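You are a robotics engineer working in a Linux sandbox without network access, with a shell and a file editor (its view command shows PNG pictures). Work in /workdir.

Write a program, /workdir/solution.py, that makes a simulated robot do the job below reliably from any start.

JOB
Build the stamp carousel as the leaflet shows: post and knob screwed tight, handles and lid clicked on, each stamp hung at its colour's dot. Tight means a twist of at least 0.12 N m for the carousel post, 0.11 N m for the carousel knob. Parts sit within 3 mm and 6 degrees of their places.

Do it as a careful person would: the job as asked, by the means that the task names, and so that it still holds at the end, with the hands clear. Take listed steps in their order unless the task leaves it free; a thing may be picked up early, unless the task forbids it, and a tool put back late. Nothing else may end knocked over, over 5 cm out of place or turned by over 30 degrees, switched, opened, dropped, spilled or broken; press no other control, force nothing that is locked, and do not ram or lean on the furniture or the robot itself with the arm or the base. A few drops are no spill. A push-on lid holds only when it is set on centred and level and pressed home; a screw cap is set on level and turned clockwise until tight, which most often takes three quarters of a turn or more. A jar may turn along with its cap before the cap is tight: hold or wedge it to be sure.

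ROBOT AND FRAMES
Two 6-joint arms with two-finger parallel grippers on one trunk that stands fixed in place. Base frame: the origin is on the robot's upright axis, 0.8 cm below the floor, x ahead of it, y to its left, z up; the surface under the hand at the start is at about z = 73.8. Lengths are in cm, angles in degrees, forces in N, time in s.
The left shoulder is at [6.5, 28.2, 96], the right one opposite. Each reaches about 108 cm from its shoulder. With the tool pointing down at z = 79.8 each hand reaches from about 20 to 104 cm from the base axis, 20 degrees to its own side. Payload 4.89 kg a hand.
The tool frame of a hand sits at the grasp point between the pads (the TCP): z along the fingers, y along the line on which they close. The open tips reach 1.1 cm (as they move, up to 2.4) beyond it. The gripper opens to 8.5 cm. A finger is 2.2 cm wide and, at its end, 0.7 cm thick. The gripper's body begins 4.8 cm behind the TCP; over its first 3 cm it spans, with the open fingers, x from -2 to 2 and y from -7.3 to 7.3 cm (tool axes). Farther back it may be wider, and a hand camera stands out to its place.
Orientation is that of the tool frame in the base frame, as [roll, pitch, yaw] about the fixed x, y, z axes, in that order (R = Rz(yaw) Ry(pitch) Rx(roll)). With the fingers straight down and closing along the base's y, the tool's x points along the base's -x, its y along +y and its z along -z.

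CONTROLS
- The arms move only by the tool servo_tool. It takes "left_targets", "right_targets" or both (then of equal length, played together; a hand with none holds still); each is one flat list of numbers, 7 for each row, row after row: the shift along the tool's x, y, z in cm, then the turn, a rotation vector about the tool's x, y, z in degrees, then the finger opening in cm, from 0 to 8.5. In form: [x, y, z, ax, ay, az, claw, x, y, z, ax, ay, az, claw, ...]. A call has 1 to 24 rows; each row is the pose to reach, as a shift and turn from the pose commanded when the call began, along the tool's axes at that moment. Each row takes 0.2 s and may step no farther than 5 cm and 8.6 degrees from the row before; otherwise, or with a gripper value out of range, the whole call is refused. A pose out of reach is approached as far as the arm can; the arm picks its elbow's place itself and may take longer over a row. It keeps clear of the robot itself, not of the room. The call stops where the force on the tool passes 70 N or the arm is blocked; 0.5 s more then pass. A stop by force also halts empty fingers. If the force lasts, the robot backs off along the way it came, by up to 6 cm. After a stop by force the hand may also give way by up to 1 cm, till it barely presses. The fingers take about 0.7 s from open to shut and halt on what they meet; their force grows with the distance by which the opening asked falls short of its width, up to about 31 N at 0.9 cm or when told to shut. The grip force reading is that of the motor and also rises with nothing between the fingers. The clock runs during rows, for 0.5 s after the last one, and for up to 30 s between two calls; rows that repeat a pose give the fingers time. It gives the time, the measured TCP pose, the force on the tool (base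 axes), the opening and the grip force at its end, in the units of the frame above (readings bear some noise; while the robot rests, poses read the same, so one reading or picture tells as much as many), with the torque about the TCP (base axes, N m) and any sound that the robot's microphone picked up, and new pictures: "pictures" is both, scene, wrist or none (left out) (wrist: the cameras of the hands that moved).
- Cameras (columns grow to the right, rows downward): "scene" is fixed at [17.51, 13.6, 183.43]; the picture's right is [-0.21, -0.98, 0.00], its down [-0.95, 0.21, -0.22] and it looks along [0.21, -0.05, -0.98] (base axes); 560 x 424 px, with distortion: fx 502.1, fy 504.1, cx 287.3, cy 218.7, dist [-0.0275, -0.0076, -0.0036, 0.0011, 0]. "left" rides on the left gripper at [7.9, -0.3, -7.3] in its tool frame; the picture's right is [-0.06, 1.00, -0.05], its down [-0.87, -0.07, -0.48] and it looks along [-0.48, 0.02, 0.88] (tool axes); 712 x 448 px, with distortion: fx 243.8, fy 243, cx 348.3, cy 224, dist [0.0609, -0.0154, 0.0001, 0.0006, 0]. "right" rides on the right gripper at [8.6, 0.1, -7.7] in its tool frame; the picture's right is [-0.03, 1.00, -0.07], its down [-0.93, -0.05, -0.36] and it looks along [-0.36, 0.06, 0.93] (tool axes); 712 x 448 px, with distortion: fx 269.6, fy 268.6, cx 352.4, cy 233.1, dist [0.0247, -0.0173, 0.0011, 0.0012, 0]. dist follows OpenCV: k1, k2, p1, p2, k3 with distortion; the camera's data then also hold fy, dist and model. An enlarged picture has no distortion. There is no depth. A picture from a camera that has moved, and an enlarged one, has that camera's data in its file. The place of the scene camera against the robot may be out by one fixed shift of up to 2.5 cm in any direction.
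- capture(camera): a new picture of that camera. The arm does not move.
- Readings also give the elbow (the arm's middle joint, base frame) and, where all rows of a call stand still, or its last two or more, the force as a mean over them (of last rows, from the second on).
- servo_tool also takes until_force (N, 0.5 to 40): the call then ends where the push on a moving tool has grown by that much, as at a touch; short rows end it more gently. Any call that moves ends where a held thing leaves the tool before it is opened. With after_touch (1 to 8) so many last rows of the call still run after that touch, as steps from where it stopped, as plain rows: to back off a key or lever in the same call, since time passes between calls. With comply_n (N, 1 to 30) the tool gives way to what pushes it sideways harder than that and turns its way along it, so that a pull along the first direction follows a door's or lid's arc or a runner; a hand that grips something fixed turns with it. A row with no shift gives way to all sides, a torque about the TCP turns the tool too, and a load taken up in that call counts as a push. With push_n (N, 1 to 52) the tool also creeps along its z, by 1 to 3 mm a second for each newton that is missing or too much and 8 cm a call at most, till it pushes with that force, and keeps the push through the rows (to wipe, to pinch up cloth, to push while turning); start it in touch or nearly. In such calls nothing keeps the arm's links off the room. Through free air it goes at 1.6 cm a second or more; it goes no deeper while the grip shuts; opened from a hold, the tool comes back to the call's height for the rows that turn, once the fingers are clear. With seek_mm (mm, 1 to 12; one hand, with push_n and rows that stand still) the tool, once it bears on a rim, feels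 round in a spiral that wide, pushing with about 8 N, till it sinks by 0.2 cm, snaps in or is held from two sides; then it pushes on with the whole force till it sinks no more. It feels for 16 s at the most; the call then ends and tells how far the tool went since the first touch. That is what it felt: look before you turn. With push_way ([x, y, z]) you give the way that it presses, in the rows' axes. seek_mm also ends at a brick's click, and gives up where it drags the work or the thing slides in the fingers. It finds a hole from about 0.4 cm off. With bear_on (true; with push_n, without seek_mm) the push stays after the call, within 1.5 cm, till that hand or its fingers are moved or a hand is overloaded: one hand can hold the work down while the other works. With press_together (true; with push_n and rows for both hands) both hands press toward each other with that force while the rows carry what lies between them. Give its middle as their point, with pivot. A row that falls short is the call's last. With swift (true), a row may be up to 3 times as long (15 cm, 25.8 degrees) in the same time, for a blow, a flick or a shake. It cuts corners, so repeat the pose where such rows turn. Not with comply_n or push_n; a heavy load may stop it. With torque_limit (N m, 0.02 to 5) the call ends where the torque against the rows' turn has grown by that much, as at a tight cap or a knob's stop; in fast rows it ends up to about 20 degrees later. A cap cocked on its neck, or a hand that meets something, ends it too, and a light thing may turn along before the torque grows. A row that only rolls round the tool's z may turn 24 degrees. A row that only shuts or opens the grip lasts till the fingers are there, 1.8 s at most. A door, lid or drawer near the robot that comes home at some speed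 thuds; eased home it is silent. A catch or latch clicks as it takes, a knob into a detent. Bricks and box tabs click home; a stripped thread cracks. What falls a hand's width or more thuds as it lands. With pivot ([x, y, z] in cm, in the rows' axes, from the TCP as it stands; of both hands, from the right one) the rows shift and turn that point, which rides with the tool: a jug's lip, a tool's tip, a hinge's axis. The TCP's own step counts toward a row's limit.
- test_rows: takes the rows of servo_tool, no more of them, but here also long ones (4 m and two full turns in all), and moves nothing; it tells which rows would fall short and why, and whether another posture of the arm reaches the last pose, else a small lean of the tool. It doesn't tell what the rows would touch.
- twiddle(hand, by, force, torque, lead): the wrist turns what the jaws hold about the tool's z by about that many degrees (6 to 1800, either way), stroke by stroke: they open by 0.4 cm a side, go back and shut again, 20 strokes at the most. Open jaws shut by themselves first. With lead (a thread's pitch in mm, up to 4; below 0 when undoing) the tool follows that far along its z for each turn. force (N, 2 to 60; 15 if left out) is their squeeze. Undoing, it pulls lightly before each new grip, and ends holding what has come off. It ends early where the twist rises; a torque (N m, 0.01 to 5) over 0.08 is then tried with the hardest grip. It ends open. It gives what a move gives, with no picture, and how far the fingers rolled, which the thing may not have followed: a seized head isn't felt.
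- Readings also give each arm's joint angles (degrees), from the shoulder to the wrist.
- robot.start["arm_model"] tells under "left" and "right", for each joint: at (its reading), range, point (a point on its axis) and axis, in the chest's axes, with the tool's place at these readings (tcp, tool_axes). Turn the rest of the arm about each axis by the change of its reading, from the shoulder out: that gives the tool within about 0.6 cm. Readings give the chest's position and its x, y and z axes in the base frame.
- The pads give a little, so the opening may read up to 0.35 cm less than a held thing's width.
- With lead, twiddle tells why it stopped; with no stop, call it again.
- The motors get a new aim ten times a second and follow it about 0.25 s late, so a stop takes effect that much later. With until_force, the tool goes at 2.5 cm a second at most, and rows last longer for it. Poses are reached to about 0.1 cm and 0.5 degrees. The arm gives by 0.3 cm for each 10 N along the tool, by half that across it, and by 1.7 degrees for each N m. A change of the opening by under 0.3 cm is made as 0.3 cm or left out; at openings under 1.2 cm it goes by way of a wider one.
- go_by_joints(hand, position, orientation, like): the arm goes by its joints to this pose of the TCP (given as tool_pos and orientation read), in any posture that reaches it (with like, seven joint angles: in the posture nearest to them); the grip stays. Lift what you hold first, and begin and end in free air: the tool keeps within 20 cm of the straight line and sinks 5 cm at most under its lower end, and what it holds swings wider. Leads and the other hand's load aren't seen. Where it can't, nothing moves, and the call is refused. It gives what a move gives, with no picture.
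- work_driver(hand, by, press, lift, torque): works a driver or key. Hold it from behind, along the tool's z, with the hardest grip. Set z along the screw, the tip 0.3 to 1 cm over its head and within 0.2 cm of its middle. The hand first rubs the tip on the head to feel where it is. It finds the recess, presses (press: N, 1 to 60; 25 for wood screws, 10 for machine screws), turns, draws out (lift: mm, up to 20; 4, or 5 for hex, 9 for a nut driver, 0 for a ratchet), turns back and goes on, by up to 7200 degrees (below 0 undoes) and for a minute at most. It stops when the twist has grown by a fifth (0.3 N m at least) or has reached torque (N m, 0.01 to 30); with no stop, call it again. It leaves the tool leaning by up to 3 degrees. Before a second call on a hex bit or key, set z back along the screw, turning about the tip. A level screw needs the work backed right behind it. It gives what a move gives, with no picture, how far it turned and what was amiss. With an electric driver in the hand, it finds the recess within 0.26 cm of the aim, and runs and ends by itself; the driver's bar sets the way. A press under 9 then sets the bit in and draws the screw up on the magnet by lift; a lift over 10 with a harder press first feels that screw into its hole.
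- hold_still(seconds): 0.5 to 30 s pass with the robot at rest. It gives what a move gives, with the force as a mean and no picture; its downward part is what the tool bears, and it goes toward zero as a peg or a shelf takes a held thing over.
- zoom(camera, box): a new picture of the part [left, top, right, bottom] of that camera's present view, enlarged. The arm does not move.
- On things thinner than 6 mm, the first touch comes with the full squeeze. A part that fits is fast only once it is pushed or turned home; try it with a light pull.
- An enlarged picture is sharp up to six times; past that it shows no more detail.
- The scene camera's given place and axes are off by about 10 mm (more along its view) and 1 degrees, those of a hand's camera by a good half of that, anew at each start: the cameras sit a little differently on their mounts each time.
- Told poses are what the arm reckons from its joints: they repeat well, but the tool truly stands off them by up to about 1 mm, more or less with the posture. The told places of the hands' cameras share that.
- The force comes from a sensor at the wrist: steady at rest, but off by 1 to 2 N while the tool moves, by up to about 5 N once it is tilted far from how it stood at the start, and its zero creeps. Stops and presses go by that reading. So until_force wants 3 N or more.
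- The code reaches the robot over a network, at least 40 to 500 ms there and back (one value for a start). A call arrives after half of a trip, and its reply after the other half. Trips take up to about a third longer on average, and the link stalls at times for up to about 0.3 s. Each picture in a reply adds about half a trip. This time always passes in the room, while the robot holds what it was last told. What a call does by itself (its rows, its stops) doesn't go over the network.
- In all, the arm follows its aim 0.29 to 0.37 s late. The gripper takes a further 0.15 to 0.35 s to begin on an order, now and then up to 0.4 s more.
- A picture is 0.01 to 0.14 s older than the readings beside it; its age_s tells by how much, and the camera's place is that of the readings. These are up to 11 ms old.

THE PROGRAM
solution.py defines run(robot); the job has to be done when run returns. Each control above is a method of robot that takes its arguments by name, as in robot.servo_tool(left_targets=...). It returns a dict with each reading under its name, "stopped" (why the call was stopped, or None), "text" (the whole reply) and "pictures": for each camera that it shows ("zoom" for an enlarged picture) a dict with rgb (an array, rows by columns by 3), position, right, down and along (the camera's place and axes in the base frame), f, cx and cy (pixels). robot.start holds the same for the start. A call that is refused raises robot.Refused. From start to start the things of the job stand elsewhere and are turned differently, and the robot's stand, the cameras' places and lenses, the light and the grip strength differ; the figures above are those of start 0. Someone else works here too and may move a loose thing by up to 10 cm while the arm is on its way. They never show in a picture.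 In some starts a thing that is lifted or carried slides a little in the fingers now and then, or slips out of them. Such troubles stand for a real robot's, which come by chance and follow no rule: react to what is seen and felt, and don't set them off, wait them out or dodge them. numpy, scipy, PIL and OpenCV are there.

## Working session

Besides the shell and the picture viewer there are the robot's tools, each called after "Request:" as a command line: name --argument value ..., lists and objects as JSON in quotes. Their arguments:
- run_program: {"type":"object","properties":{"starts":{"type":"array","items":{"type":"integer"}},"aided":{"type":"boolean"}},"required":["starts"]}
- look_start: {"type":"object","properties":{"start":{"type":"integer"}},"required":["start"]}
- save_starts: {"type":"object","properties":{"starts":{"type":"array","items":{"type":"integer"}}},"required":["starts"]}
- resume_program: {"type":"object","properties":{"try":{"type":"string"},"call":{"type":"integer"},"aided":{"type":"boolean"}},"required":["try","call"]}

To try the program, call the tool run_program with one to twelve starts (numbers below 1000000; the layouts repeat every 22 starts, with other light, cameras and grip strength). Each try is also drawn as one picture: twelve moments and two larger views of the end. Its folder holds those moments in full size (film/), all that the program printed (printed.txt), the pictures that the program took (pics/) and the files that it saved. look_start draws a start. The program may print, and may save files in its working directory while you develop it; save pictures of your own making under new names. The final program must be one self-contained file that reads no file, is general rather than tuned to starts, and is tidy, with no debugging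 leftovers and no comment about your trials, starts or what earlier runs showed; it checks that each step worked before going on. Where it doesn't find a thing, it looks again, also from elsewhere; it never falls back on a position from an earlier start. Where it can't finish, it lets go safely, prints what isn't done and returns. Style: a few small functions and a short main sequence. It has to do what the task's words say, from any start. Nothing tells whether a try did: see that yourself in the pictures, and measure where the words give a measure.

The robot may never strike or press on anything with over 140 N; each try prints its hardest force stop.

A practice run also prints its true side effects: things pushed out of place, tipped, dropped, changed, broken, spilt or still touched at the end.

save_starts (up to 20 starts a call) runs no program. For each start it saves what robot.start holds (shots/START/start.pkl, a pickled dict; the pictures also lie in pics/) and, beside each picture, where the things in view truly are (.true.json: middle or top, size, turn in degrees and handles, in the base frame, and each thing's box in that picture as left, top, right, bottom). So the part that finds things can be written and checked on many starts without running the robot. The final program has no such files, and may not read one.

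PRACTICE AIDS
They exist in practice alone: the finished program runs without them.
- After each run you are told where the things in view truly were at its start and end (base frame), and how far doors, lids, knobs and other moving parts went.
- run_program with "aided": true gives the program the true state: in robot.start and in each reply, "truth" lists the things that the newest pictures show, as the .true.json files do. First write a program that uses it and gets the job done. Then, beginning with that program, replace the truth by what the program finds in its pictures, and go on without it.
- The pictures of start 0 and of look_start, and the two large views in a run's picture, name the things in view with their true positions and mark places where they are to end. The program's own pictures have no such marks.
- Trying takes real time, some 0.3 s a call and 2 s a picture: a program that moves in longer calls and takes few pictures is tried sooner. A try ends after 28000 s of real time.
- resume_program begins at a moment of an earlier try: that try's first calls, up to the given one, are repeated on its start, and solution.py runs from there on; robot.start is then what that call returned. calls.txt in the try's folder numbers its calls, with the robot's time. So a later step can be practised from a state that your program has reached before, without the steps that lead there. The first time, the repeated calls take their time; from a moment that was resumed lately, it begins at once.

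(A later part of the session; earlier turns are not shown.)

```bash
cd /workdir && cat src/e_arms.py src/f_bench.py
```

```text
# ---------------------------------------------------------------- the arms

UPPER_ARM, FOREARM, WRIST, WRIST_ASIDE, TOOL, REACH, OPEN = 42.5, 39.2, 10.0, 13.35, 24.2, 81.0, 8.5


def fingertip(width):
    """How far the fingers reach beyond the TCP at an opening."""
    return np.sqrt(5.68 ** 2 - (width / 2 - 0.55) ** 2) - 3.25


def finger_balls(width):
    """The two fingers and their links as balls (x, y, z, radius) in the tool frame."""
    side, tip = width / 2, fingertip(width)
    balls = [(x, side + y, tip - 0.3, 0.3) for x in (-0.85, -0.28, 0.28, 0.85) for y in (0.3, 0.6)]
    balls += [(x, side + y, tip - back, 0.35) for x in (-0.8, 0, 0.8) for y in (0.35, 1.0)
              for back in np.arange(0.8, 4, 0.5)]
    for x in (-1, 1):
        balls += [*np.linspace((0.5 * x, side + 2.1, tip - 5, 1), (0.5 * x, 5.5 + 0.1 * width, tip - 9, 1), 4),
                  *np.linspace((1.1 * x, side + 1.0, tip - 4.8, 0.9), (1.1 * x, 1.3, -7.7, 0.9), 4)]
    return np.vstack([balls, np.multiply(balls, [1, -1, 1, 1])])


class Hand:
    """An arm with its gripper and its camera."""

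    def __init__(self, robot, side):
        self.robot, self.side, self.sign = robot, side, 1 if side == "left" else -1
        self.claw, self.load, self.trail, self.heard = OPEN, None, [], ""
        self.read(robot.start)
        self.shoulder = np.add(robot.start["chest position"], robot.start["arm_model"][side]["point"][0])
        self.parking = shift(40, 55 * self.sign, 112) @ DOWN
        self.lens = robot.start["pictures"][side]
        self.mount = self.told_mount = inv(self.pose) @ camera_pose(self.lens)
        self.mat_hue = None
        # The camera sees best halfway between the fingers and the upper edge of its picture.
        self.gaze = np.tan((0.64 - np.arcsin(self.mount[0, 2]) - np.arctan(self.lens["cy"] / self.lens["f"])) / 2)

    def read(self, reply):
        self.pose = shift(*reply[self.side + "_tool_pos"])
        self.pose[:3, :3] = Rotation.from_euler("xyz", reply[self.side + "_orientation"], degrees=True).as_matrix()
        self.width, self.twist = reply[self.side + "_grip_width"], reply[self.side + "_moment"][2]
        self.heard += str(reply.get("heard", ""))
        return reply.get("stopped")

    def call(self, control, **arguments):
        """Uses one of the robot's controls, and tells why it stopped if it did."""
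        try:
            return self.read(getattr(self.robot, control)(**arguments))
        except self.robot.Refused as refusal:
            raise Trouble(f"{control} was refused: {refusal}") from None

    def servo(self, poses, **options):
        steps = inv(self.pose) @ poses
        rows = np.column_stack([steps[:, :3, 3], turn_of(steps), [self.claw] * len(steps)])
        stopped = self.call("servo_tool", **{self.side + "_targets": rows.round(4).ravel().tolist()}, **options)
        if self.load and self.width < self.load.width - 0.6:
            raise Trouble(f"the {self.load.part.name} slipped from the fingers")
        return stopped

    def grip(self, claw):
        self.claw = min(claw, OPEN)
        self.servo([self.pose] * 3)

    def glide(self, poses):
        """Moves through free air along poses that lie close together."""
        poses = [*poses, poses[-1], poses[-1]]
        for k in range(0, len(poses), 24):
            if stopped := self.servo(poses[k:k + 24]):
                raise Trouble(stopped)
            if norm((self.pose - poses[k:k + 24][-1])[:3, 3]) > 2:
                raise Trouble(f"the {self.side} arm fell short")

    def feel(self, goal, force=4.0):
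        """Moves slowly and straight to a pose, and tells whether it touched something on the way."""
        self.trail.append(self.pose)
        return bool(self.servo([*between(self.pose, goal, 0.15, 22), goal], until_force=force))

    def approach(self, goal):
        """Moves slowly and exactly to a pose where nothing should be in the way."""
        for _ in range(3):
            if self.feel(goal, 5.0):
                raise Trouble(f"the {self.side} hand met something")
            debug("approach", (inv(goal) @ self.pose)[:3, 3], turn_of(inv(goal) @ self.pose))  #DEBUG
            if norm((self.pose - goal)[:2] @ [0, 0, 3, 1]) < 0.04:
                break

    def push(self, force, **options):
        """Presses straight down."""
        return self.servo([self.pose] * 6, push_n=force, push_way=(-self.pose[2, :3]).round(3).tolist(), **options)

    def back_out(self):
        """Goes back to free air by the way it came."""
        while self.trail:
            pose = self.trail.pop()
            if norm((pose - self.pose)[:3, 3]) > 0.3:
                self.glide(between(self.pose, pose, 0.8))

    def posture(self, poses):
        """For each pose: the arm's pan, the wrist's distance out, the TCP's height, the tool's pitch, lean and roll."""
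        poses = np.reshape(poses, (-1, 4, 4))
        wrist = poses[:, :3, 3] - TOOL * poses[:, :3, 2] - self.shoulder
        radius = np.maximum(norm(wrist[:, :2], axis=1), WRIST_ASIDE)
        pan = heading(wrist) + self.sign * np.degrees(np.arcsin(WRIST_ASIDE / radius))
        attitude = Rotation.from_rotvec(np.outer(-pan, UP), True) * Rotation.from_matrix((poses @ DOWN)[:, :3, :3])
        angles = attitude.as_euler("YXZ", degrees=True)
        out = np.sqrt(radius ** 2 - WRIST_ASIDE ** 2) - WRIST * np.cos(np.radians(angles[:, 0]))
        return np.column_stack([pan, out, poses[:, 2, 3], angles])

    def wrist_rise(self, height, pitch, lean):
        """How far the end of the forearm is above the shoulder."""
        pitch, lean = np.radians([pitch, lean])
        return height + TOOL * np.cos(pitch) * np.cos(lean) + WRIST * np.sin(pitch) - self.shoulder[2]

    def pose_at(self, posture):
        pan, out, height, pitch, lean, roll = posture
        out = np.clip(out, 14, np.sqrt(REACH ** 2 - self.wrist_rise(height, pitch, lean) ** 2))
        pose = (shift(*self.shoulder) @ turn(z=pan) @ shift(out, -self.sign * WRIST_ASIDE) @ turn(y=pitch)
                @ shift(WRIST) @ turn(x=lean) @ turn(z=roll) @ DOWN @ shift(z=TOOL))
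        return shift(z=height - pose[2, 3]) @ pose

    def strain(self, poses):
        """How awkward each pose is for the arm; infinite where it is out of reach."""
        pan, out, height, pitch, lean, roll = self.posture(poses).T
        reach = np.hypot(out, self.wrist_rise(height, pitch, lean))
        possible = (out > 18) & (reach < REACH) & np.all(np.abs([pan, pitch, lean, roll]).T < [68, 68, 58, 165], 1)
        awkward = (pitch / 45) ** 2 + (lean / 40) ** 2 + (roll / 200) ** 2 + ((reach - 50) / 32) ** 8 + (pan / 60) ** 8
        return np.where(possible, awkward, np.inf)

    def gripper_balls(self, width):
        body = [(0, y, -6.8, 2) for y in (-2, 0, 2)] + [(0, 0, z, 4.2) for z in (-11, -14, -17)]
        return np.vstack([finger_balls(width), body, (0, 0, -TOOL, 6), (*apply(self.mount, -1.2 * UP), 3.1)])

    def balls(self, poses, tool_balls):
        """The room that the tool, the wrist and the forearm take up at each pose, as balls in the base frame."""
        balls = []
        for pose, (pan, out, height, pitch, lean, _) in zip(poses, self.posture(poses)):
            rise = self.wrist_rise(height, pitch, lean)
            reach = np.clip(np.hypot(out, rise), 10, REACH)
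            slope = np.arctan2(rise, out) - np.arccos((reach ** 2 + FOREARM ** 2 - UPPER_ARM ** 2) / 2 / reach / FOREARM)
            arm = [(out, -self.sign * aside, rise) for aside in (WRIST_ASIDE, WRIST_ASIDE / 2)]
            arm += [(out - back * np.cos(slope), 0, rise - back * np.sin(slope)) for back in range(0, 36, 6)]
            centres = np.vstack([apply(pose, tool_balls[:, :3]), apply(shift(*self.shoulder) @ turn(z=pan), arm)])
            balls.append(np.column_stack([centres, [*tool_balls[:, 3], *[6] * len(arm)]]))
        return np.array(balls)

    def route(self, goal, height, bow=0.0):
        """Poses on a way to the goal that keeps above a height and bows in toward the shoulder."""
        way = np.linspace(*self.posture([self.pose, goal]), 121)
        way[:, 1] -= bow * np.sin(np.linspace(0, np.pi, len(way)))
        way[:, 2] = np.maximum(way[:, 2], height)
        poses = np.array([self.pose_at(posture) for posture in way])
        rows = np.cumsum([0, *stride(poses[:-1], poses[1:], 2.4)])
        poses = poses[np.searchsorted(rows, np.linspace(0, rows[-1], int(rows[-1]) + 2))]
        return [*between(self.pose, poses[0], 2.4), *poses, poses[-1], *between(poses[-1], goal, 2.4)]

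    def viewpoint(self, point, eye, yaw=0.0, aside=0.0):
        """The tool pose from which the camera, at the eye, sees a point past the fingers."""
        upright = turn(z=yaw) @ DOWN
        return shift(*eye) @ swing(apply(upright, [-self.gaze, aside, 1]), point - eye) @ upright @ shift(*-self.mount[:3, 3])

    def photo(self, point, size):
        """An enlarged picture of so many centimetres about a point."""
        x, y, z = apply(inv(self.pose @ self.mount), point)
        scale, full = self.lens["f"] / max(z, 1), np.array(self.lens["rgb"].shape[1::-1]) / 2
        half = full * np.clip(size * scale / 2 / full[1], 1 / 6, 1)
        middle = np.clip([self.lens["cx"] + scale * x, self.lens["cy"] + scale * y], half, 2 * full - half)
        reply = self.robot.zoom(camera=self.side, box=np.round([*middle - half, *middle + half]).astype(int).tolist())
        picture = Picture(reply["pictures"]["zoom"], self, max(z, 5))
        self.pose = picture.tool
        return picture


def stride(start, end, step):
    """How many rows it takes from one pose to another, at so many centimetres a row."""
    move = inv(start) @ end
    return np.maximum(norm(move[..., :3, 3], axis=-1) / step, norm(turn_of(move), axis=-1) / 5.5)


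def between(start, end, step, most=1000):
    """Poses on the straight way from one pose to another."""
    move, count = inv(start) @ end, min(int(stride(start, end, step)) + 1, most)
    return [start @ shift(*move[:3, 3] * k / count) @ turn(*turn_of(move) * k / count) for k in range(1, count + 1)]


# ---------------------------------------------------------------- the bench

def lettering(picture, grid):
    """Gold lettering as it lies on a grid of points."""
    gold = blur(picture.sample(picture.rgb, grid) @ np.float32([1, 0.5, -1]), 1)
    return cv2.morphologyEx(gold, cv2.MORPH_TOPHAT, np.ones((13, 13)))


def logo_pixel(picture, logo, template):
    """Where a picture shows the middle of the logo."""
    match = cv2.matchTemplate(lettering(picture, lattice(logo, 3.8, 6, 0.04)), template, cv2.TM_CCOEFF_NORMED)
    i, j = np.add(np.unravel_index(match[1:-1, 1:-1].argmax(), match[1:-1, 1:-1].shape), 1)
    peak = [k + (a - c) / (2 * (a - 2 * b + c)) for k, (a, b, c) in ((i, match[i - 1:i + 2, j]), (j, match[i, j - 1:j + 2]))]
    return picture.project(apply(logo, [*np.multiply(peak, 0.04) - 3, 0]))


def solve_mount(hand, logo, pictures, places):
    """Corrects the camera's place on the hand, and the logo's, so that all views meet; gives the typical miss."""
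    start = logo[:3, 3].copy()

    def misses(x):
        hand.mount, logo[:3, 3] = hand.told_mount @ shift(*x[:3]) @ turn(*x[3:6]), start + x[6:]
        seen = [(p.project(logo[:3, 3]) - place) / p.density / 0.02 for p, place in zip(pictures, places)]
        return np.concatenate([*seen, x[:6] / 0.4, x[6:] / 1.5])

    solution = least_squares(misses, least_squares(misses, np.zeros(9)).x, loss="soft_l1").x
    return 0.02 * np.median(np.abs(misses(solution)[:-9]))


class Bench:
    """The two hands and all that is known of the things before them."""

    def __init__(self, robot):
        self.hands = self.left, self.right = Hand(robot, "left"), Hand(robot, "right")
        self.base, self.mat, self.parts, self.busy = Part("base", BASE), Part("mat", MAT), [], self.left
        self.random = np.random.default_rng(0)

    def __getitem__(self, name):
        return next(part for part in self.parts if part.name == name)

    def scenery(self, *without):
        return Scenery([part for part in self.parts if part.local is not None and part not in without], self.mat)

    def hand_for(self, point):
        return min(self.hands, key=lambda hand: abs(norm((point - hand.shoulder)[:2]) - 52) - 10 * (hand is self.busy))

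    def travel(self, hand, goal):
        """Takes a hand and its load to a pose by the lowest clear way, once the other hand has made room."""
        if hand is not self.busy:
            self.travel(self.busy, self.busy.parking)
            self.busy = hand
        scenery, balls = self.scenery(hand.load and hand.load.part), hand.gripper_balls(max(hand.width, hand.claw))
        if hand.load:
            skin = apply(inv(hand.pose), hand.load.part.skin)
            balls = np.vstack([balls, np.insert(skin[::1 + len(skin) // 200], 3, 0, 1)])
        low = min(hand.pose[2, 3], goal[2, 3])
        for rise, bow in sorted(itertools.product((0, 2, 4, 7, 10, 13, 16, 20, 25, 32, 40), (0, 10, 20)),
                                key=lambda way: way[0] + way[1] / 3):
            poses = np.array(hand.route(goal, low + rise, bow))
            from_ends = np.minimum(stride(poses, hand.pose, 2), stride(poses, goal, 2))
            if np.all(scenery.clearance(hand.balls(poses, balls)) > np.interp(from_ends, [0.6, 1, 3], [-3, 0.1, 1.4])):
                return hand.glide(poses)
        raise Trouble(f"no clear way for the {hand.side} hand")

    def views(self, hand, point, distances, yaws, slants=(25, 40)):
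        """Poses from which a hand sees a point, and the directions from which they do."""
        out = heading(point - hand.shoulder)
        ways = [apply(turn(z=angle + self.random.uniform(0, 30)) @ turn(y=slant), UP)
                for angle in range(0, 360, 30) for slant in slants]
        views = [(hand.viewpoint(point, point + distance * way, out + yaw, aside), way)
                 for way, distance, yaw, aside in itertools.product(ways, distances, yaws, (-0.5, 0.5))]
        return map(np.array, zip(*views))

    def best_view(self, hand, poses, costs):
        """Goes to the cheapest of the poses that is clear, and tells which it was."""
        scenery, balls, costs = self.scenery(), hand.gripper_balls(hand.claw), costs + hand.strain(poses)
        for k in np.argsort(costs)[:np.isfinite(costs).sum()]:
            if poses[k][2, 3] > self.mat.pose[2, 3] + 4 and scenery.clearance(hand.balls(poses[k:k + 1], balls)) > 1.45:
                self.travel(hand, poses[k])
                return k
        raise Trouble(f"the {hand.side} hand finds no place to look from")

    def look(self, part, size, hand=None, point=None):
        """Two pictures of a part from different sides."""
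        point = part.centre if point is None else point
        hand, scenery, skin = hand or self.hand_for(point), self.scenery(part), self.random.choice(part.skin, 25)
        poses, ways = self.views(hand, point, np.add(max(22, 1.2 * size), (0, 10)), (-50, 0, 50))
        hidden = {way: scenery.hides(skin, point + 25 * np.array(way)).mean() for way in set(map(tuple, ways))}
        costs = 4 * np.array([hidden[tuple(way)] for way in ways]) + norm(poses[:, :3, 3] - point, axis=1) / 12
        pictures = []
        for _ in range(2):
            k = self.best_view(hand, poses, costs + stride(hand.pose, poses, 2) / 40)
            pictures.append(hand.photo(point, size))
            costs += np.interp(np.degrees(np.arccos(0.999 * ways @ ways[k])), [15, 30, 48], [20, 3, 0])
        return pictures

    def calibrate(self, hand, logo):
        """Finds where a camera truly sits on its hand, from many views of the logo on the base."""
        point = logo[:3, 3]
        poses, ways = self.views(hand, point, [30], [0])
        self.best_view(hand, poses, 3 * ways[:, 0])
        pictures, grid = [hand.photo(point, 12)], lattice(logo, 3, 5, 0.04)
        point[:] = grid.reshape(-1, 3)[cv2.blur(lettering(pictures[0], grid), (130, 20)).argmax()]
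        places = [pictures[0].project(point)]
        for yaw, count in ((-70, 5), (0, 2), (70, 6)):
            poses, _ = self.views(hand, point, (22, 25, 28, 44), [yaw])
            for _ in range(count):
                self.best_view(hand, poses, self.random.uniform(0, 15, len(poses)))
                pictures.append(hand.photo(point, 10))
                eye, ray = pictures[0].eye, pictures[0].rays(places[0])
                middle = eye + ray * (point[2] - eye[2]) / ray[2]
                template = lettering(pictures[0], lattice(shift(*middle - point) @ logo, 0.8, 3, 0.04))
                places[1:] = [logo_pixel(picture, logo, template) for picture in pictures[1:]]
                miss = solve_mount(hand, logo, pictures, places)
        debug("calibrated", hand.side, miss, point, (inv(hand.told_mount) @ hand.mount)[:3, 3])  #DEBUG
        if miss > 0.06:
            raise Trouble(f"the views of the {hand.side} camera do not agree")

    def shoot(self, hand, eye, point, size):
        """A picture of a point from an eye; both are given from the base, toward the hand's own side."""
        eye, point = apply(self.base.pose, np.multiply([eye, point], [1, hand.sign, 1]))
        self.travel(hand, hand.pose_at(hand.posture(hand.viewpoint(point, eye))[0]))
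        return hand.photo(point, size)

    def spot_base(self):
        """Finds the base roughly from high above; all about it counts as taken until it has been seen."""
        for hand in self.hands:
            hand.glide(hand.route(hand.parking, 112))
        hand, middle = self.busy, np.array([66, 10, TABLE + BASE_HEIGHT])
        eye = middle + [-25, 8 * hand.sign, 53] + self.random.uniform(-4, 4, 3)
        hand.glide(hand.route(hand.viewpoint(middle, eye), 112))
        self.base.pose = find_base(hand.photo(middle, 65), middle)
        self.mat.pose = self.base.pose @ shift(z=11.5)
        self.parts = [self.base, Part("unseen", Kind([Box(0, 70, 10, 27)]), pose=self.base.pose @ shift(21))]

    def get_ready(self):
        """Calibrates the cameras and finds the base, the leaflet, the mat and the parts."""
        self.spot_base()
        base, logo, of_base, of_leaflet = self.base, self.base.place(LOGO), [], []
        for hand in self.hands:
            self.calibrate(hand, logo)
            of_base += self.look(base, 28, hand)
            around = apply(base.pose, lattice(shift(-12, 0, -BASE_HEIGHT), 3, 14, 0.5))
            hand.mat_hue = np.median(np.vstack([p.sample(p.hues, around)[p.shows(around)] for p in of_base[-2:]]), 0)
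            of_leaflet.append(self.shoot(hand, (-10, 10, 42), (26, 0, 10), 40))
        guesses = [base.at(logo @ turn(z=yaw) @ inv(LOGO)) for yaw in range(-9, 10, 3)]
        score, best = max(((fit(guess, of_base, None, (1, 1, 0, 0, 0, 10, 0.03), 0.7), guess) for guess in guesses), key=first)
        debug("base", score, best.size, best.pose[:3, 3], turn_of(best.pose))  #DEBUG
        if score < 0.35:
            raise Trouble("the base does not look as it should")
        base.pose, base.size, self.mat.size = best.pose, best.size, best.size
        self.mat.pose = base.place(shift(-5.67, 0, -BASE_HEIGHT))
        self.parts = [base, find_leaflet(of_leaflet, base), *[Part(name, kind, base.size) for name, kind in KIT]]
        self.survey()

    def survey(self):
        """Looks over the whole bench and finds all loose parts anew."""
        pictures = [self.shoot(hand, (x, y, 44), (ahead, 26, -1), 38)
                    for hand in sorted(self.hands, key=lambda hand: hand is not self.busy)
                    for x, y, ahead in ((-24, 12, -12), (-4, 12, 10), (-4, 36, 10), (-24, 36, -12))]
        loose = [part for part in self.parts if part.kind.grips and not part.host]
        for part in loose:
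            part.pose = None
        fit(self.mat, pictures, self.scenery(), FLAT, 1.5)
        if fit(self.base.at(self.base.pose), pictures, self.scenery(self.base), FLAT) < 0.35:
            for found in search(self.base, pictures, Scenery([self["leaflet"]], self.mat)):
                self.base.pose = found.pose
        for kind in dict.fromkeys(part.kind for part in loose):
            alike = [part for part in loose if part.kind is kind]
            for part, found in zip(alike, search(alike[0], pictures, self.scenery(), len(alike))):
                part.pose = found.pose
                debug("survey", part.name, found.score, part.centre, tilt_of(part.pose))  #DEBUG

    def find(self, part, pictures):
        """Finds a part in pictures of the place where it should be, and tells whether it is there."""
        others = [other for other in self.parts if other.kind is part.kind and other is not part
                  and other.local is not None and all(picture.shows(other.centre) for picture in pictures)]
        scenery, guesses = self.scenery(part, *others), [part]
        if part.kind.grips:
            guesses += sorted(search(part, pictures, scenery, 1 + len(others)), key=lambda found: part.off(found.pose)[0])
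        leans = [(0, 0), *circle(12, 0, 4)[:, :2]]
        score, best = max((refit(guess, pictures, scenery, leans) for guess in guesses[:2]), key=first)
        debug("find", part.name, score, best.centre, tilt_of(best.pose), "moved", part.off(best.pose), truth(best))  #DEBUG
        if score < part.kind.convincing:
            return False
        if tilt_of(best.pose) < 3:
            best.pose = about(best.centre, swing(best.pose[:3, 2], UP)) @ best.pose
            fit(best, pictures, scenery, UPRIGHT, 0.1)
        elif not part.kind.period:
            best.pose = best.pose @ turn(z=heading(best.pose[2]))
        part.pose = best.pose
        for found in guesses[1:]:
            if others and not overlap(found, part):
                others.sort(key=lambda other: other.off(found.pose)[0])
                others.pop(0).pose = found.pose
        for other in others:
            other.pose = None if overlap(other, part) else other.pose
        return True

    def locate(self, part, hand=None, point=None):
        """Finds a part exactly: where it was, else round about there, else anywhere on the bench."""
        close = min(2 * part.kind.radius + 4, 19)
        if part.local is not None:
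            if self.find(part, self.look(part, close, hand, point)):
                return
            if self.find(part.fix_on(None), self.look(part, 32)) and self.find(part, self.look(part, close)):
                return
        self.survey()
        if part.local is None or not self.find(part, self.look(part, close)):
            raise Lost(f"the {part.name} is not to be found")
```

```bash
cd /workdir && cat src/g_work.py; cat build.sh tmp/debug_tail.py
```

```text
# ---------------------------------------------------------------- moving a part

Move = namedtuple("Move", "part hand width gap grasp goal")
Load = namedtuple("Load", "part width origin")


def grasps_of(part):
    """The ways to take hold of a part as it lies: the grips, and the tool's poses on the part."""
    found = []
    for grip in part.kind.grips:
        leans = np.array([turn(y=angle) @ shift(z=1 - fingertip(grip.width * part.size)) for angle in range(0, 360, 15)])
        grasps = (shift(z=grip.height * part.size) @ np.array(grip.axes)[:, None] @ leans).reshape(-1, 4, 4)
        _, closing, pointing = (part.pose @ grasps)[:, 2, :3].T
        found += [(grip, grasp) for grasp in grasps[(np.abs(closing) < 0.6) & (pointing < -0.4)]]
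    return [grip for grip, _ in found], np.array([grasp for _, grasp in found])


def shallower(grasp, part, grip, scenery):
    """A grasp drawn back until the fingertips clear the sill, the floor and whatever the part stands on."""
    width = grip.width * part.size
    tips = np.array([(x, way * (opening / 2 + y), fingertip(opening)) for x, way, y, opening in
                     itertools.product((-1.1, 1.1), (-1, 1), (0, 0.8), (width, min(width + 1, OPEN)))])

    def drawn_back(grasp, up, depth):
        way = up @ grasp[:3, :3] * [1, 0, 1]
        return grasp @ shift(*way * max(depth + 0.18, 0) / max(way @ way, 0.1))

    grasp = drawn_back(grasp, UP, grip.sill * part.size - apply(grasp, tips)[:, 2].min())
    tips = apply(part.pose @ grasp, tips)
    return drawn_back(grasp, part.pose[2, :3], (np.maximum(scenery.floor(tips), part.skin[:, 2].min()) - tips[:, 2]).max())


def hold_cost(hand, part, grip, grasp, gap, scenery, way=()):
    """How poor a hold is for being shallow or cramped; infinite if it cannot be had."""
    width = grip.width * part.size
    x, _, z = apply(inv(grasp), grip.height * part.size * UP)
    bite, balls = min(1.1 - abs(x), fingertip(width) - z), hand.gripper_balls(min(width + gap, OPEN))
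    if bite < 0 or np.any(part.kind.tree.query(apply(grasp, balls[:, :3]) / part.size)[0] < balls[:, 3] + 0.05):
        return np.inf
    tool = part.pose @ grasp
    poses = [tool @ shift(z=-back) for back in (0, 2, 4.5)] + [shift(*offset) @ tool for offset in way]
    room = scenery.clearance(hand.balls(poses, balls)).min()
    return 2 * max(0.6 - bite, 0) + 6 * max(0.5 - room, 0) if room > 0.08 else np.inf


def plan(bench, part, goals, way=(), slant=60):
    """The best way for one hand to take a part to one of the goals, or None."""
    scenery, (grips, grasps) = bench.scenery(part), grasps_of(part)
    if not grips or not goals:
        return None
    starts, ends = part.pose @ grasps, np.array([goal.pose for goal in goals]) @ grasps[:, None]
    costs = np.array([hand.strain(starts)[:, None] + hand.strain(ends).reshape(ends.shape[:2])
                      + 0.4 * (hand is not bench.busy) for hand in bench.hands])
    costs += np.where(tilt_of(ends) < slant + 1, (tilt_of(ends) / slant) ** 2, np.inf)
    costs += norm((ends - starts[:, None])[..., :3, 0], axis=-1) / 10
    costs += np.array([[part.kind.grips.index(grip) + bench.random.uniform(0, 0.1)] for grip in grips])

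    @cache
    def picking(h, g, gap):
        grasp = shallower(grasps[g], part, grips[g], scenery)
        return grasp, hold_cost(bench.hands[h], part, grips[g], grasp, gap, scenery)

    for gap in (1.1, 0.55):
        least, best, trials = np.inf, None, 0
        for h, g, k in zip(*np.unravel_index(np.argsort(costs, None), costs.shape)):
            if costs[h, g, k] >= least or trials > (40 if best else 1200):
                break
            grasp, cost = picking(h, g, gap)
            if costs[h, g, k] + cost < least:
                grasp, trials = shallower(grasp, goals[k], grips[g], scenery), trials + 1
                cost += costs[h, g, k] + hold_cost(bench.hands[h], goals[k], grips[g], grasp, gap, scenery, way)
                if cost < least:
                    least, best = cost, Move(part, bench.hands[h], grips[g].width * part.size, gap, grasp, goals[k])
        if best:
            debug("plan", part.name, best.hand.side, least, trials, best.width, gap, best.hand.posture([part.pose @ best.grasp, best.goal.pose @ best.grasp]).round().tolist())  #DEBUG
            return best
    return None


def free_places(bench, part, attitude):
    """Goals for a part in an attitude, at the roomiest spots of the mat that both hands reach with ease."""
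    scenery, spots = bench.scenery(part), lattice(bench.mat.pose, 14, 38, 2).reshape(-1, 3)
    room = np.minimum(scenery.distance(spots, 12), scenery.inside_mat(spots) + 3) - part.kind.radius
    merit = np.minimum(room, 6) - 100 * (room < 3.5) - norm(spots[:, :2] - [55, 0], axis=1) / 6
    goals = []
    while len(goals) < 48 and merit.max() > -50:
        spot = spots[merit.argmax()]
        goals += [part.at(resting(part, spot, turn(z=yaw) @ attitude)) for yaw in range(0, 360, 30)]
        merit[norm(spots - spot, axis=1) < 7] = -100
    return goals


def staging(bench, part):
    """A move that puts a part down in the open, as nearly upright as can be done in one go."""
    tilt = tilt_of(part.pose)
    for rest in sorted(part.kind.rests, key=tilt_of):
        if tilt_of(rest) < tilt + 30:
            attitudes = part.alike(rest) if tilt_of(rest) > 1 else [rest]
            goals = [goal for attitude in attitudes[::1 if part.kind.period else 3] for goal in free_places(bench, part, attitude)]
            if move := plan(bench, part, goals):
                return move
    return None


def confirm(bench, hand, part, give=FLAT):
    """Makes sure, from where the hand is, that a part is still in its place, and corrects that place a little."""
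    seen = part.at(part.pose)
    score = fit(seen, [hand.photo(part.centre, 2 * part.kind.radius + 3)], bench.scenery(part), give)
    debug("confirm", part.name, score, (seen.centre - part.centre) @ hand.pose[:3, :3], seen.off(part.pose)[2])  #DEBUG
    aside, _, angle = seen.off(part.pose)
    if score < 0.7 * part.kind.convincing or aside > 0.3 or angle > 8:
        raise Trouble(f"the {part.name} has moved")
    part.pose = seen.pose


def in_hand(bench, hand, part, picture, give):
    """Where a picture shows a held part, in the tool frame."""
    seen = part.at(part.pose)
    score = fit(seen, [picture], bench.scenery(part), give, axes=hand.pose)
    debug("in hand", part.name, score, (seen.centre - part.centre) @ hand.pose[:3, :3], turn_of(inv(hand.pose) @ seen.pose @ inv(part.local)), truth(seen))  #DEBUG
    if score < 0.7 * part.kind.convincing:
        raise Trouble(f"the {part.name} does not lie in the fingers as it should")
    return inv(hand.pose) @ seen.pose


def pick(bench, move):
    """Takes hold of a part; gives its pose in the fingers as the camera sees it."""
    hand, part = move.hand, move.part
    hand.claw = min(move.width + move.gap, OPEN)
    bench.travel(hand, part.pose @ move.grasp @ shift(z=-4.5 - 3 * (part.kind is POST)))
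    confirm(bench, hand, part)
    hand.approach(part.pose @ move.grasp)
    confirm(bench, hand, part)
    hand.grip(0)
    debug("grip", hand.width, move.width)  #DEBUG
    if abs(hand.width - move.width) > 0.35:
        raise Trouble(f"the fingers did not close on the {part.name} as they should")
    hand.load = Load(part.fix_on(hand), hand.width, hand.pose)
    part.local = shift(*(part.local - inv(move.grasp))[:3] @ [*part.kind.centre, 1] * [1, 0, 1]) @ inv(move.grasp)
    picture = hand.photo(part.centre, 2 * part.kind.radius + 2)
    in_hand(bench, hand, part, picture, (1, 1, 0, 0, 0, 0, 0))  #DEBUG
    return in_hand(bench, hand, part, picture, SLIDING)


def carry(bench, move, way):
    """Picks a part up and brings it along the way, offsets from its goal, to where it is to be lowered."""
    hand, part = move.hand, move.part
    at_first = pick(bench, move)
    if part.off(move.goal.pose)[0] < 1.5 and move.goal.host:
        way = way[-1:]
    else:
        hand.trail = [shift(z=1) @ hand.trail[0], shift(z=1) @ hand.pose]
        hand.back_out()
        bench.travel(hand, shift(*way[0] + 1.5 * UP) @ move.goal.pose @ inv(part.local))
    slide = in_hand(bench, hand, part, hand.photo(part.centre, 2 * part.kind.radius + 2), SLIDING) @ inv(at_first)
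    debug("slide", (slide @ part.local - part.local)[:3, 3], turn_of(slide))  #DEBUG
    if norm((slide @ part.local - part.local)[:3, 3]) > 0.1 or norm(turn_of(slide)) > 2:
        part.local = slide @ part.local
    if move.goal.host and move.goal.host.kind in BLOCKS.values():
        confirm(bench, hand, move.goal.host)
    for offset in way:
        hand.approach(shift(*offset) @ move.goal.pose @ inv(part.local))


def let_go(hand, gap=1.1):
    if hand.load:
        hand.load.part.fix_on(None)
    hand.load = None
    hand.grip(hand.width + gap)
    hand.trail = [hand.pose @ shift(z=-7.5)]
    hand.back_out()


def set_aside(bench, move):
    carry(bench, move, [0.6 * UP])
    move.hand.feel(shift(z=-1) @ move.hand.pose, 3.0)
    let_go(move.hand)


def recover(bench):
    """After trouble: takes the hand out of where it is, and puts back what it still holds."""
    hand = bench.busy
    hand.call("hold_still", seconds=1)
    load = hand.load
    if load and hand.width < 0.5:
        hand.load, centre = None, load.part.fix_on(None).centre
        load.part.pose = resting(load.part, np.append(centre[:2], bench.mat.pose[2, 3]), load.part.pose)
    elif load:
        hand.load = load._replace(width=hand.width)
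        hand.back_out()
        bench.travel(hand, shift(z=4) @ load.origin)
        hand.feel(shift(z=-0.3) @ load.origin)
        let_go(hand)
    elif hand.claw == 0:
        hand.grip(hand.width + 1.1)
    hand.back_out()


# ---------------------------------------------------------------- the job

Seat = namedtuple("Seat", "host pose way proud slant", defaults=[0.0, 30])
Seat.__doc__ = """A part's nominal pose on its host, the way in as offsets in the host's frame, how far the part
stands proud until it is screwed or pressed home, and how far the tool may slant while setting it on."""


def is_seated(part, seat, proud=0.0):
    aside, up, angle = part.off(seat.host.place(seat.pose))
    debug("seated?", part.name, aside, up, angle)  #DEBUG
    return aside < 0.22 and -0.25 < up < proud + 0.25 and angle < 4.5


def way_in(seat):
    return np.array(seat.way) @ seat.host.frame[:3, :3].T


def plan_seating(bench, part, seat):
    pose = seat.host.place(seat.pose)
    goals = [part.at(alike).fix_on(seat.host) for alike in part.alike(pose)]
    if part.off(pose)[0] < 1.5:
        goals = [min(goals, key=lambda goal: norm(goal.pose - part.pose))]
    return plan(bench, part, goals, way_in(seat), seat.slant)


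def insert(bench, move, seat, force):
    """Carries a part to its seat, feels it in, presses it with a force if one is given, and lets go."""
    hand, part = move.hand, move.part
    carry(bench, move, way_in(seat))
    for width in (2, 4, None):
        hand.feel(shift(z=-part.off(move.goal.pose)[1] - 0.3) @ hand.pose)
        debug("touch", part.name, (part.centre - move.goal.centre) @ hand.pose[:3, :3], part.off(move.goal.pose))  #DEBUG
        if part.off(move.goal.pose)[1] < seat.proud + 0.22:
            break
        if not width:
            raise Trouble(f"the {part.name} does not go into its place")
        hand.push(6, seek_mm=width)
    if force and "snap" not in hand.heard:
        hand.push(force)
    let_go(hand, move.gap)


def set_on(bench, part, seat, force=0):
    """Brings a part to its seat, putting it down on the way to take a new hold if need be."""
    for _ in range(5):
        bench.locate(part)
        if is_seated(part, seat, seat.proud):
            return
        if move := plan_seating(bench, part, seat):
            if move.hand is not bench.busy:
                bench.locate(part, move.hand)
                move = plan_seating(bench, part, seat) or move
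            bench.locate(seat.host, move.hand, (seat.host.centre + seat.host.place(shift(*seat.pose[:2, 3]))[:3, 3]) / 2)
            return insert(bench, move, seat, force)
        if not (move := staging(bench, part)):
            break
        set_aside(bench, move)
    raise Trouble(f"there is no way to take hold of the {part.name}")


def check(bench, part, seat):
    """Sees that a part sits in its place; from then on it counts as belonging to its host."""
    pictures = bench.look(part, min(2 * part.kind.radius + 7, 19))
    host = seat.host.at(seat.host.pose)
    found = bench.find(part.fix_on(None), pictures)
    if fit(host, pictures, bench.scenery(seat.host), UPRIGHT) > 0.7 * host.kind.convincing:
        seat.host.pose = host.pose
    if not (found and is_seated(part, seat)):
        raise Trouble(f"the {part.name} does not sit in its place")
    part.fix_on(seat.host)


def from_above(bench, point, claw, rise):
    """Brings the better placed hand, pointing straight down, so far above a point; gives it and its pose there."""
    scenery = bench.scenery()

    def cost(hand, pose):
        balls = hand.gripper_balls(claw)
        room = scenery.clearance(hand.balls([pose], balls[balls[:, 3] >= 1]))
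        return hand.strain(pose)[0] + 2 * (hand is not bench.busy) - 3 * room[0]

    poses = [shift(*point) @ yaw @ DOWN for yaw in ALL_ROUND]
    hand, pose = min(itertools.product(bench.hands, poses), key=lambda option: cost(*option))
    hand.claw = claw
    bench.travel(hand, shift(z=rise) @ pose)
    return hand, pose


def screw_tight(bench, part, lead, torque):
    """Turns a part down on its thread, and makes sure that it resists the torque."""
    grip = part.kind.grips[0]
    width = grip.width * part.size
    hand, pose = from_above(bench, part.pose[:3, 3] + (grip.height * part.size - 1.1 + fingertip(width)) * UP,
                            width + 1.1, part.kind.radius + 2.5)
    hand.approach(pose)
    for _ in range(3):
        stopped = hand.call("twiddle", hand=hand.side, by=1100, force=20, torque=torque, lead=lead)
        debug("twiddle", stopped, hand.pose[:3, 3] - pose[:3, 3])  #DEBUG
        if stopped:
            break
    let_go(hand, 0)
    if "rose to the torque" not in str(stopped):
        raise Trouble(f"the {part.name} did not come tight")


def press_home(bench, part):
    """Presses on the top of a part with the shut fingers, harder and harder until it clicks."""
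    if not any("snap" in hand.heard for hand in bench.hands):
        top = np.append(part.centre[:2], part.skin[:, 2].max() + fingertip(0))
        hand, pose = from_above(bench, top, 0, 2)
        confirm(bench, hand, part)
        hand.feel(shift(z=-0.5) @ pose)
        for force in (14, 22, 32, 42, 50):
            if "snap" not in hand.heard:
                hand.push(force)
        hand.back_out()
    for hand in bench.hands:
        hand.heard = ""


def put_on(bench, name, host, *seating):
    seat = Seat(bench[host], *seating)
    set_on(bench, bench[name], seat)
    check(bench, bench[name], seat)


def screw_on(bench, name, host, *seating, lead, torque):
    seat = Seat(bench[host], *seating)
    set_on(bench, bench[name], seat)
    screw_tight(bench, bench[name], lead, torque)
    check(bench, bench[name], seat)


def click_on(bench, name, host, *seating):
    seat = Seat(bench[host], *seating)
    set_on(bench, bench[name], seat, force=13)
    press_home(bench, bench[name])
    check(bench, bench[name], seat)


def stand_level(bench, block):
    """Sees that a block stands level and firm, with room about it for its handle to be pressed on."""
    for _ in range(4):
        bench.locate(block)
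        scenery = bench.scenery(block)
        edge, room = scenery.inside_mat(block.centre), scenery.distance(block.centre + np.outer([2, 5, 8], UP), 4).min()
        if tilt_of(block.pose) < 3 and (edge > 1.5 or edge < -2.4) and room > 2.5:
            return
        if not (move := staging(bench, block)):
            break
        set_aside(bench, move)
    raise Trouble(f"the {block.name} block cannot be stood level")


def next_handle(bench, seat):
    """Puts first among the handles one that can be taken, if possible straight to the seat."""
    handles = [part for part in bench.parts if part.kind is HANDLE and part.local is not None]
    handles.sort(key=lambda handle: handle.off(seat.host.pose)[0] + tilt_of(handle.pose) / 6)
    tests = (lambda handle: is_seated(handle, seat, seat.proud) or plan_seating(bench, handle, seat),
             lambda handle: staging(bench, handle))
    chosen = next((handle for test in tests for handle in handles if test(handle)), bench["handle"])
    chosen.pose, bench["handle"].pose = bench["handle"].pose, chosen.pose


def make_stamp(bench, block):
    seat = Seat(block, ON_BLOCK, [1.3 * UP], 0.15, 50)
    stand_level(bench, block)
    next_handle(bench, seat)
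    click_on(bench, "handle", block.name, *seat[1:])
    bench.parts.remove(bench["handle"])
    block.kind = STAMPS[block.name]


def hang_stamp(bench, colour):
    stamp = bench[colour]
    if stamp.kind is BLOCKS[colour]:
        make_stamp(bench, stamp)
    try:
        put_on(bench, colour, "disc", DOTS[colour] @ IN_SLOT, apply(DOTS[colour], [(4.5, 0, 0.6), (0, 0, 0.6)]))
    except Lost:
        if stamp.local is None:
            stamp.kind = BLOCKS[colour]
            bench.parts.append(Part("handle", HANDLE, stamp.size))
        raise


def persist(bench, step, tries=7):
    """Does a step, trying again after trouble; tells whether it got done."""
    for _ in range(tries):
        try:
            step(bench)
            return True
        except Trouble as trouble:
            print("Trouble:", trouble)
            debug("TROUBLE", trouble)  #DEBUG
        for _ in range(3):
            with suppress(Trouble):
                recover(bench)
                break
    return False


STEPS = {
    "finding the parts": Bench.get_ready,
    "post": lambda bench: screw_on(bench, "post", "base", STUD, [2 * UP], 0.5, 45, lead=1.2, torque=0.19),
    "bearing": lambda bench: put_on(bench, "bearing", "base", STUD @ shift(z=6.35), [5.3 * UP]),
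    "disc": lambda bench: put_on(bench, "disc", "base", STUD @ shift(z=7.27) @ turn(z=-90), [4.4 * UP]),
    "collar": lambda bench: put_on(bench, "collar", "disc", shift(z=1.83), [2.6 * UP]),
    "knob": lambda bench: screw_on(bench, "knob", "disc", shift(z=2.8), [1.7 * UP], 0.55, lead=1.0, torque=0.17),
    **{colour + " stamp": partial(hang_stamp, colour=colour)
       for colour in ("green", "red", "blue", "orange", "purple", "yellow")},
    "ink pad": lambda bench: put_on(bench, "pad", "base", FRAME, [UP]),
    "lid": lambda bench: click_on(bench, "lid", "pad", shift(z=1.1), [1.3 * UP], 0.2),
}


def run(robot):
    bench, undone = Bench(robot), list(STEPS)
    while undone and persist(bench, STEPS[undone[0]]):
        debug("DONE", undone[0])  #DEBUG
        undone.pop(0)
    persist(bench, lambda bench: bench.travel(bench.busy, bench.busy.parking))
    print("Not done: " + ", ".join(undone) if undone else "The carousel is built.")
#!/bin/bash
# build.sh [final]: src/*.py -> solution.py (with log.txt debugging unless final)
cd /workdir
if [ "$1" = final ]; then cat src/*.py | grep -v '#DEBUG' > solution.py; else cat src/*.py tmp/debug_tail.py > solution.py; fi
python3 -c "exec(open('solution.py').read())" && wc -l solution.py

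import time as _time, traceback as _tb
_S = dict(call=0, t=0, truth={}, t0=_time.time(), pics=0)
def _fmt(a):
    if isinstance(a, (float, np.floating)): return '%.2f' % a
    if isinstance(a, (np.ndarray, tuple)): return '[' + ' '.join(_fmt(x) for x in a) + ']'
    return str(a).replace('.0,', ',')
def debug(*a):
    with open('log.txt', 'a') as f: f.write('%d %ds ' % (_S['call'], _S['t']) + ' '.join(_fmt(x) for x in a) + '\n')
def truth(part):
    T = [t for t in _S['truth'] if part.name in t['name'].split()]
    if not T: return ''
    c = apply(part.frame, [0, 0, 1.17]) if part.name in DOTS else part.centre
    t = min(T, key=lambda t: norm(c - t['centre']))
    return 'ERR' + _fmt(c - t['centre']) + ' t%d' % t['tilt']
_run = run
def run(robot):
    def wrap(name):
        f = getattr(robot, name)
        def g(**k):
            _S['call'] += 1; r = f(**k); _S['t'] = r.get('time', _S['t']); _S['pics'] += name == 'zoom'
            if r.get('truth'): _S['truth'] = r['truth']
            if r.get('heard') or (r.get('stopped') and 'as was asked' not in r['stopped']): debug('!!', r.get('heard'), str(r.get('stopped'))[:110], k.get('push_n', ''), [v for q, v in r.items() if 'went since' in q or 'rolled' in q])
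            return r
        setattr(robot, name, g)
    for n in ('servo_tool', 'zoom', 'twiddle', 'hold_still'): wrap(n)
    _S['truth'] = robot.start.get('truth', [])
    try: _run(robot)
    except Exception: debug(_tb.format_exc()); raise
    finally: debug('END real %d s cpu %d s pics %d' % (_time.time() - _S['t0'], _time.process_time(), _S['pics']))
```

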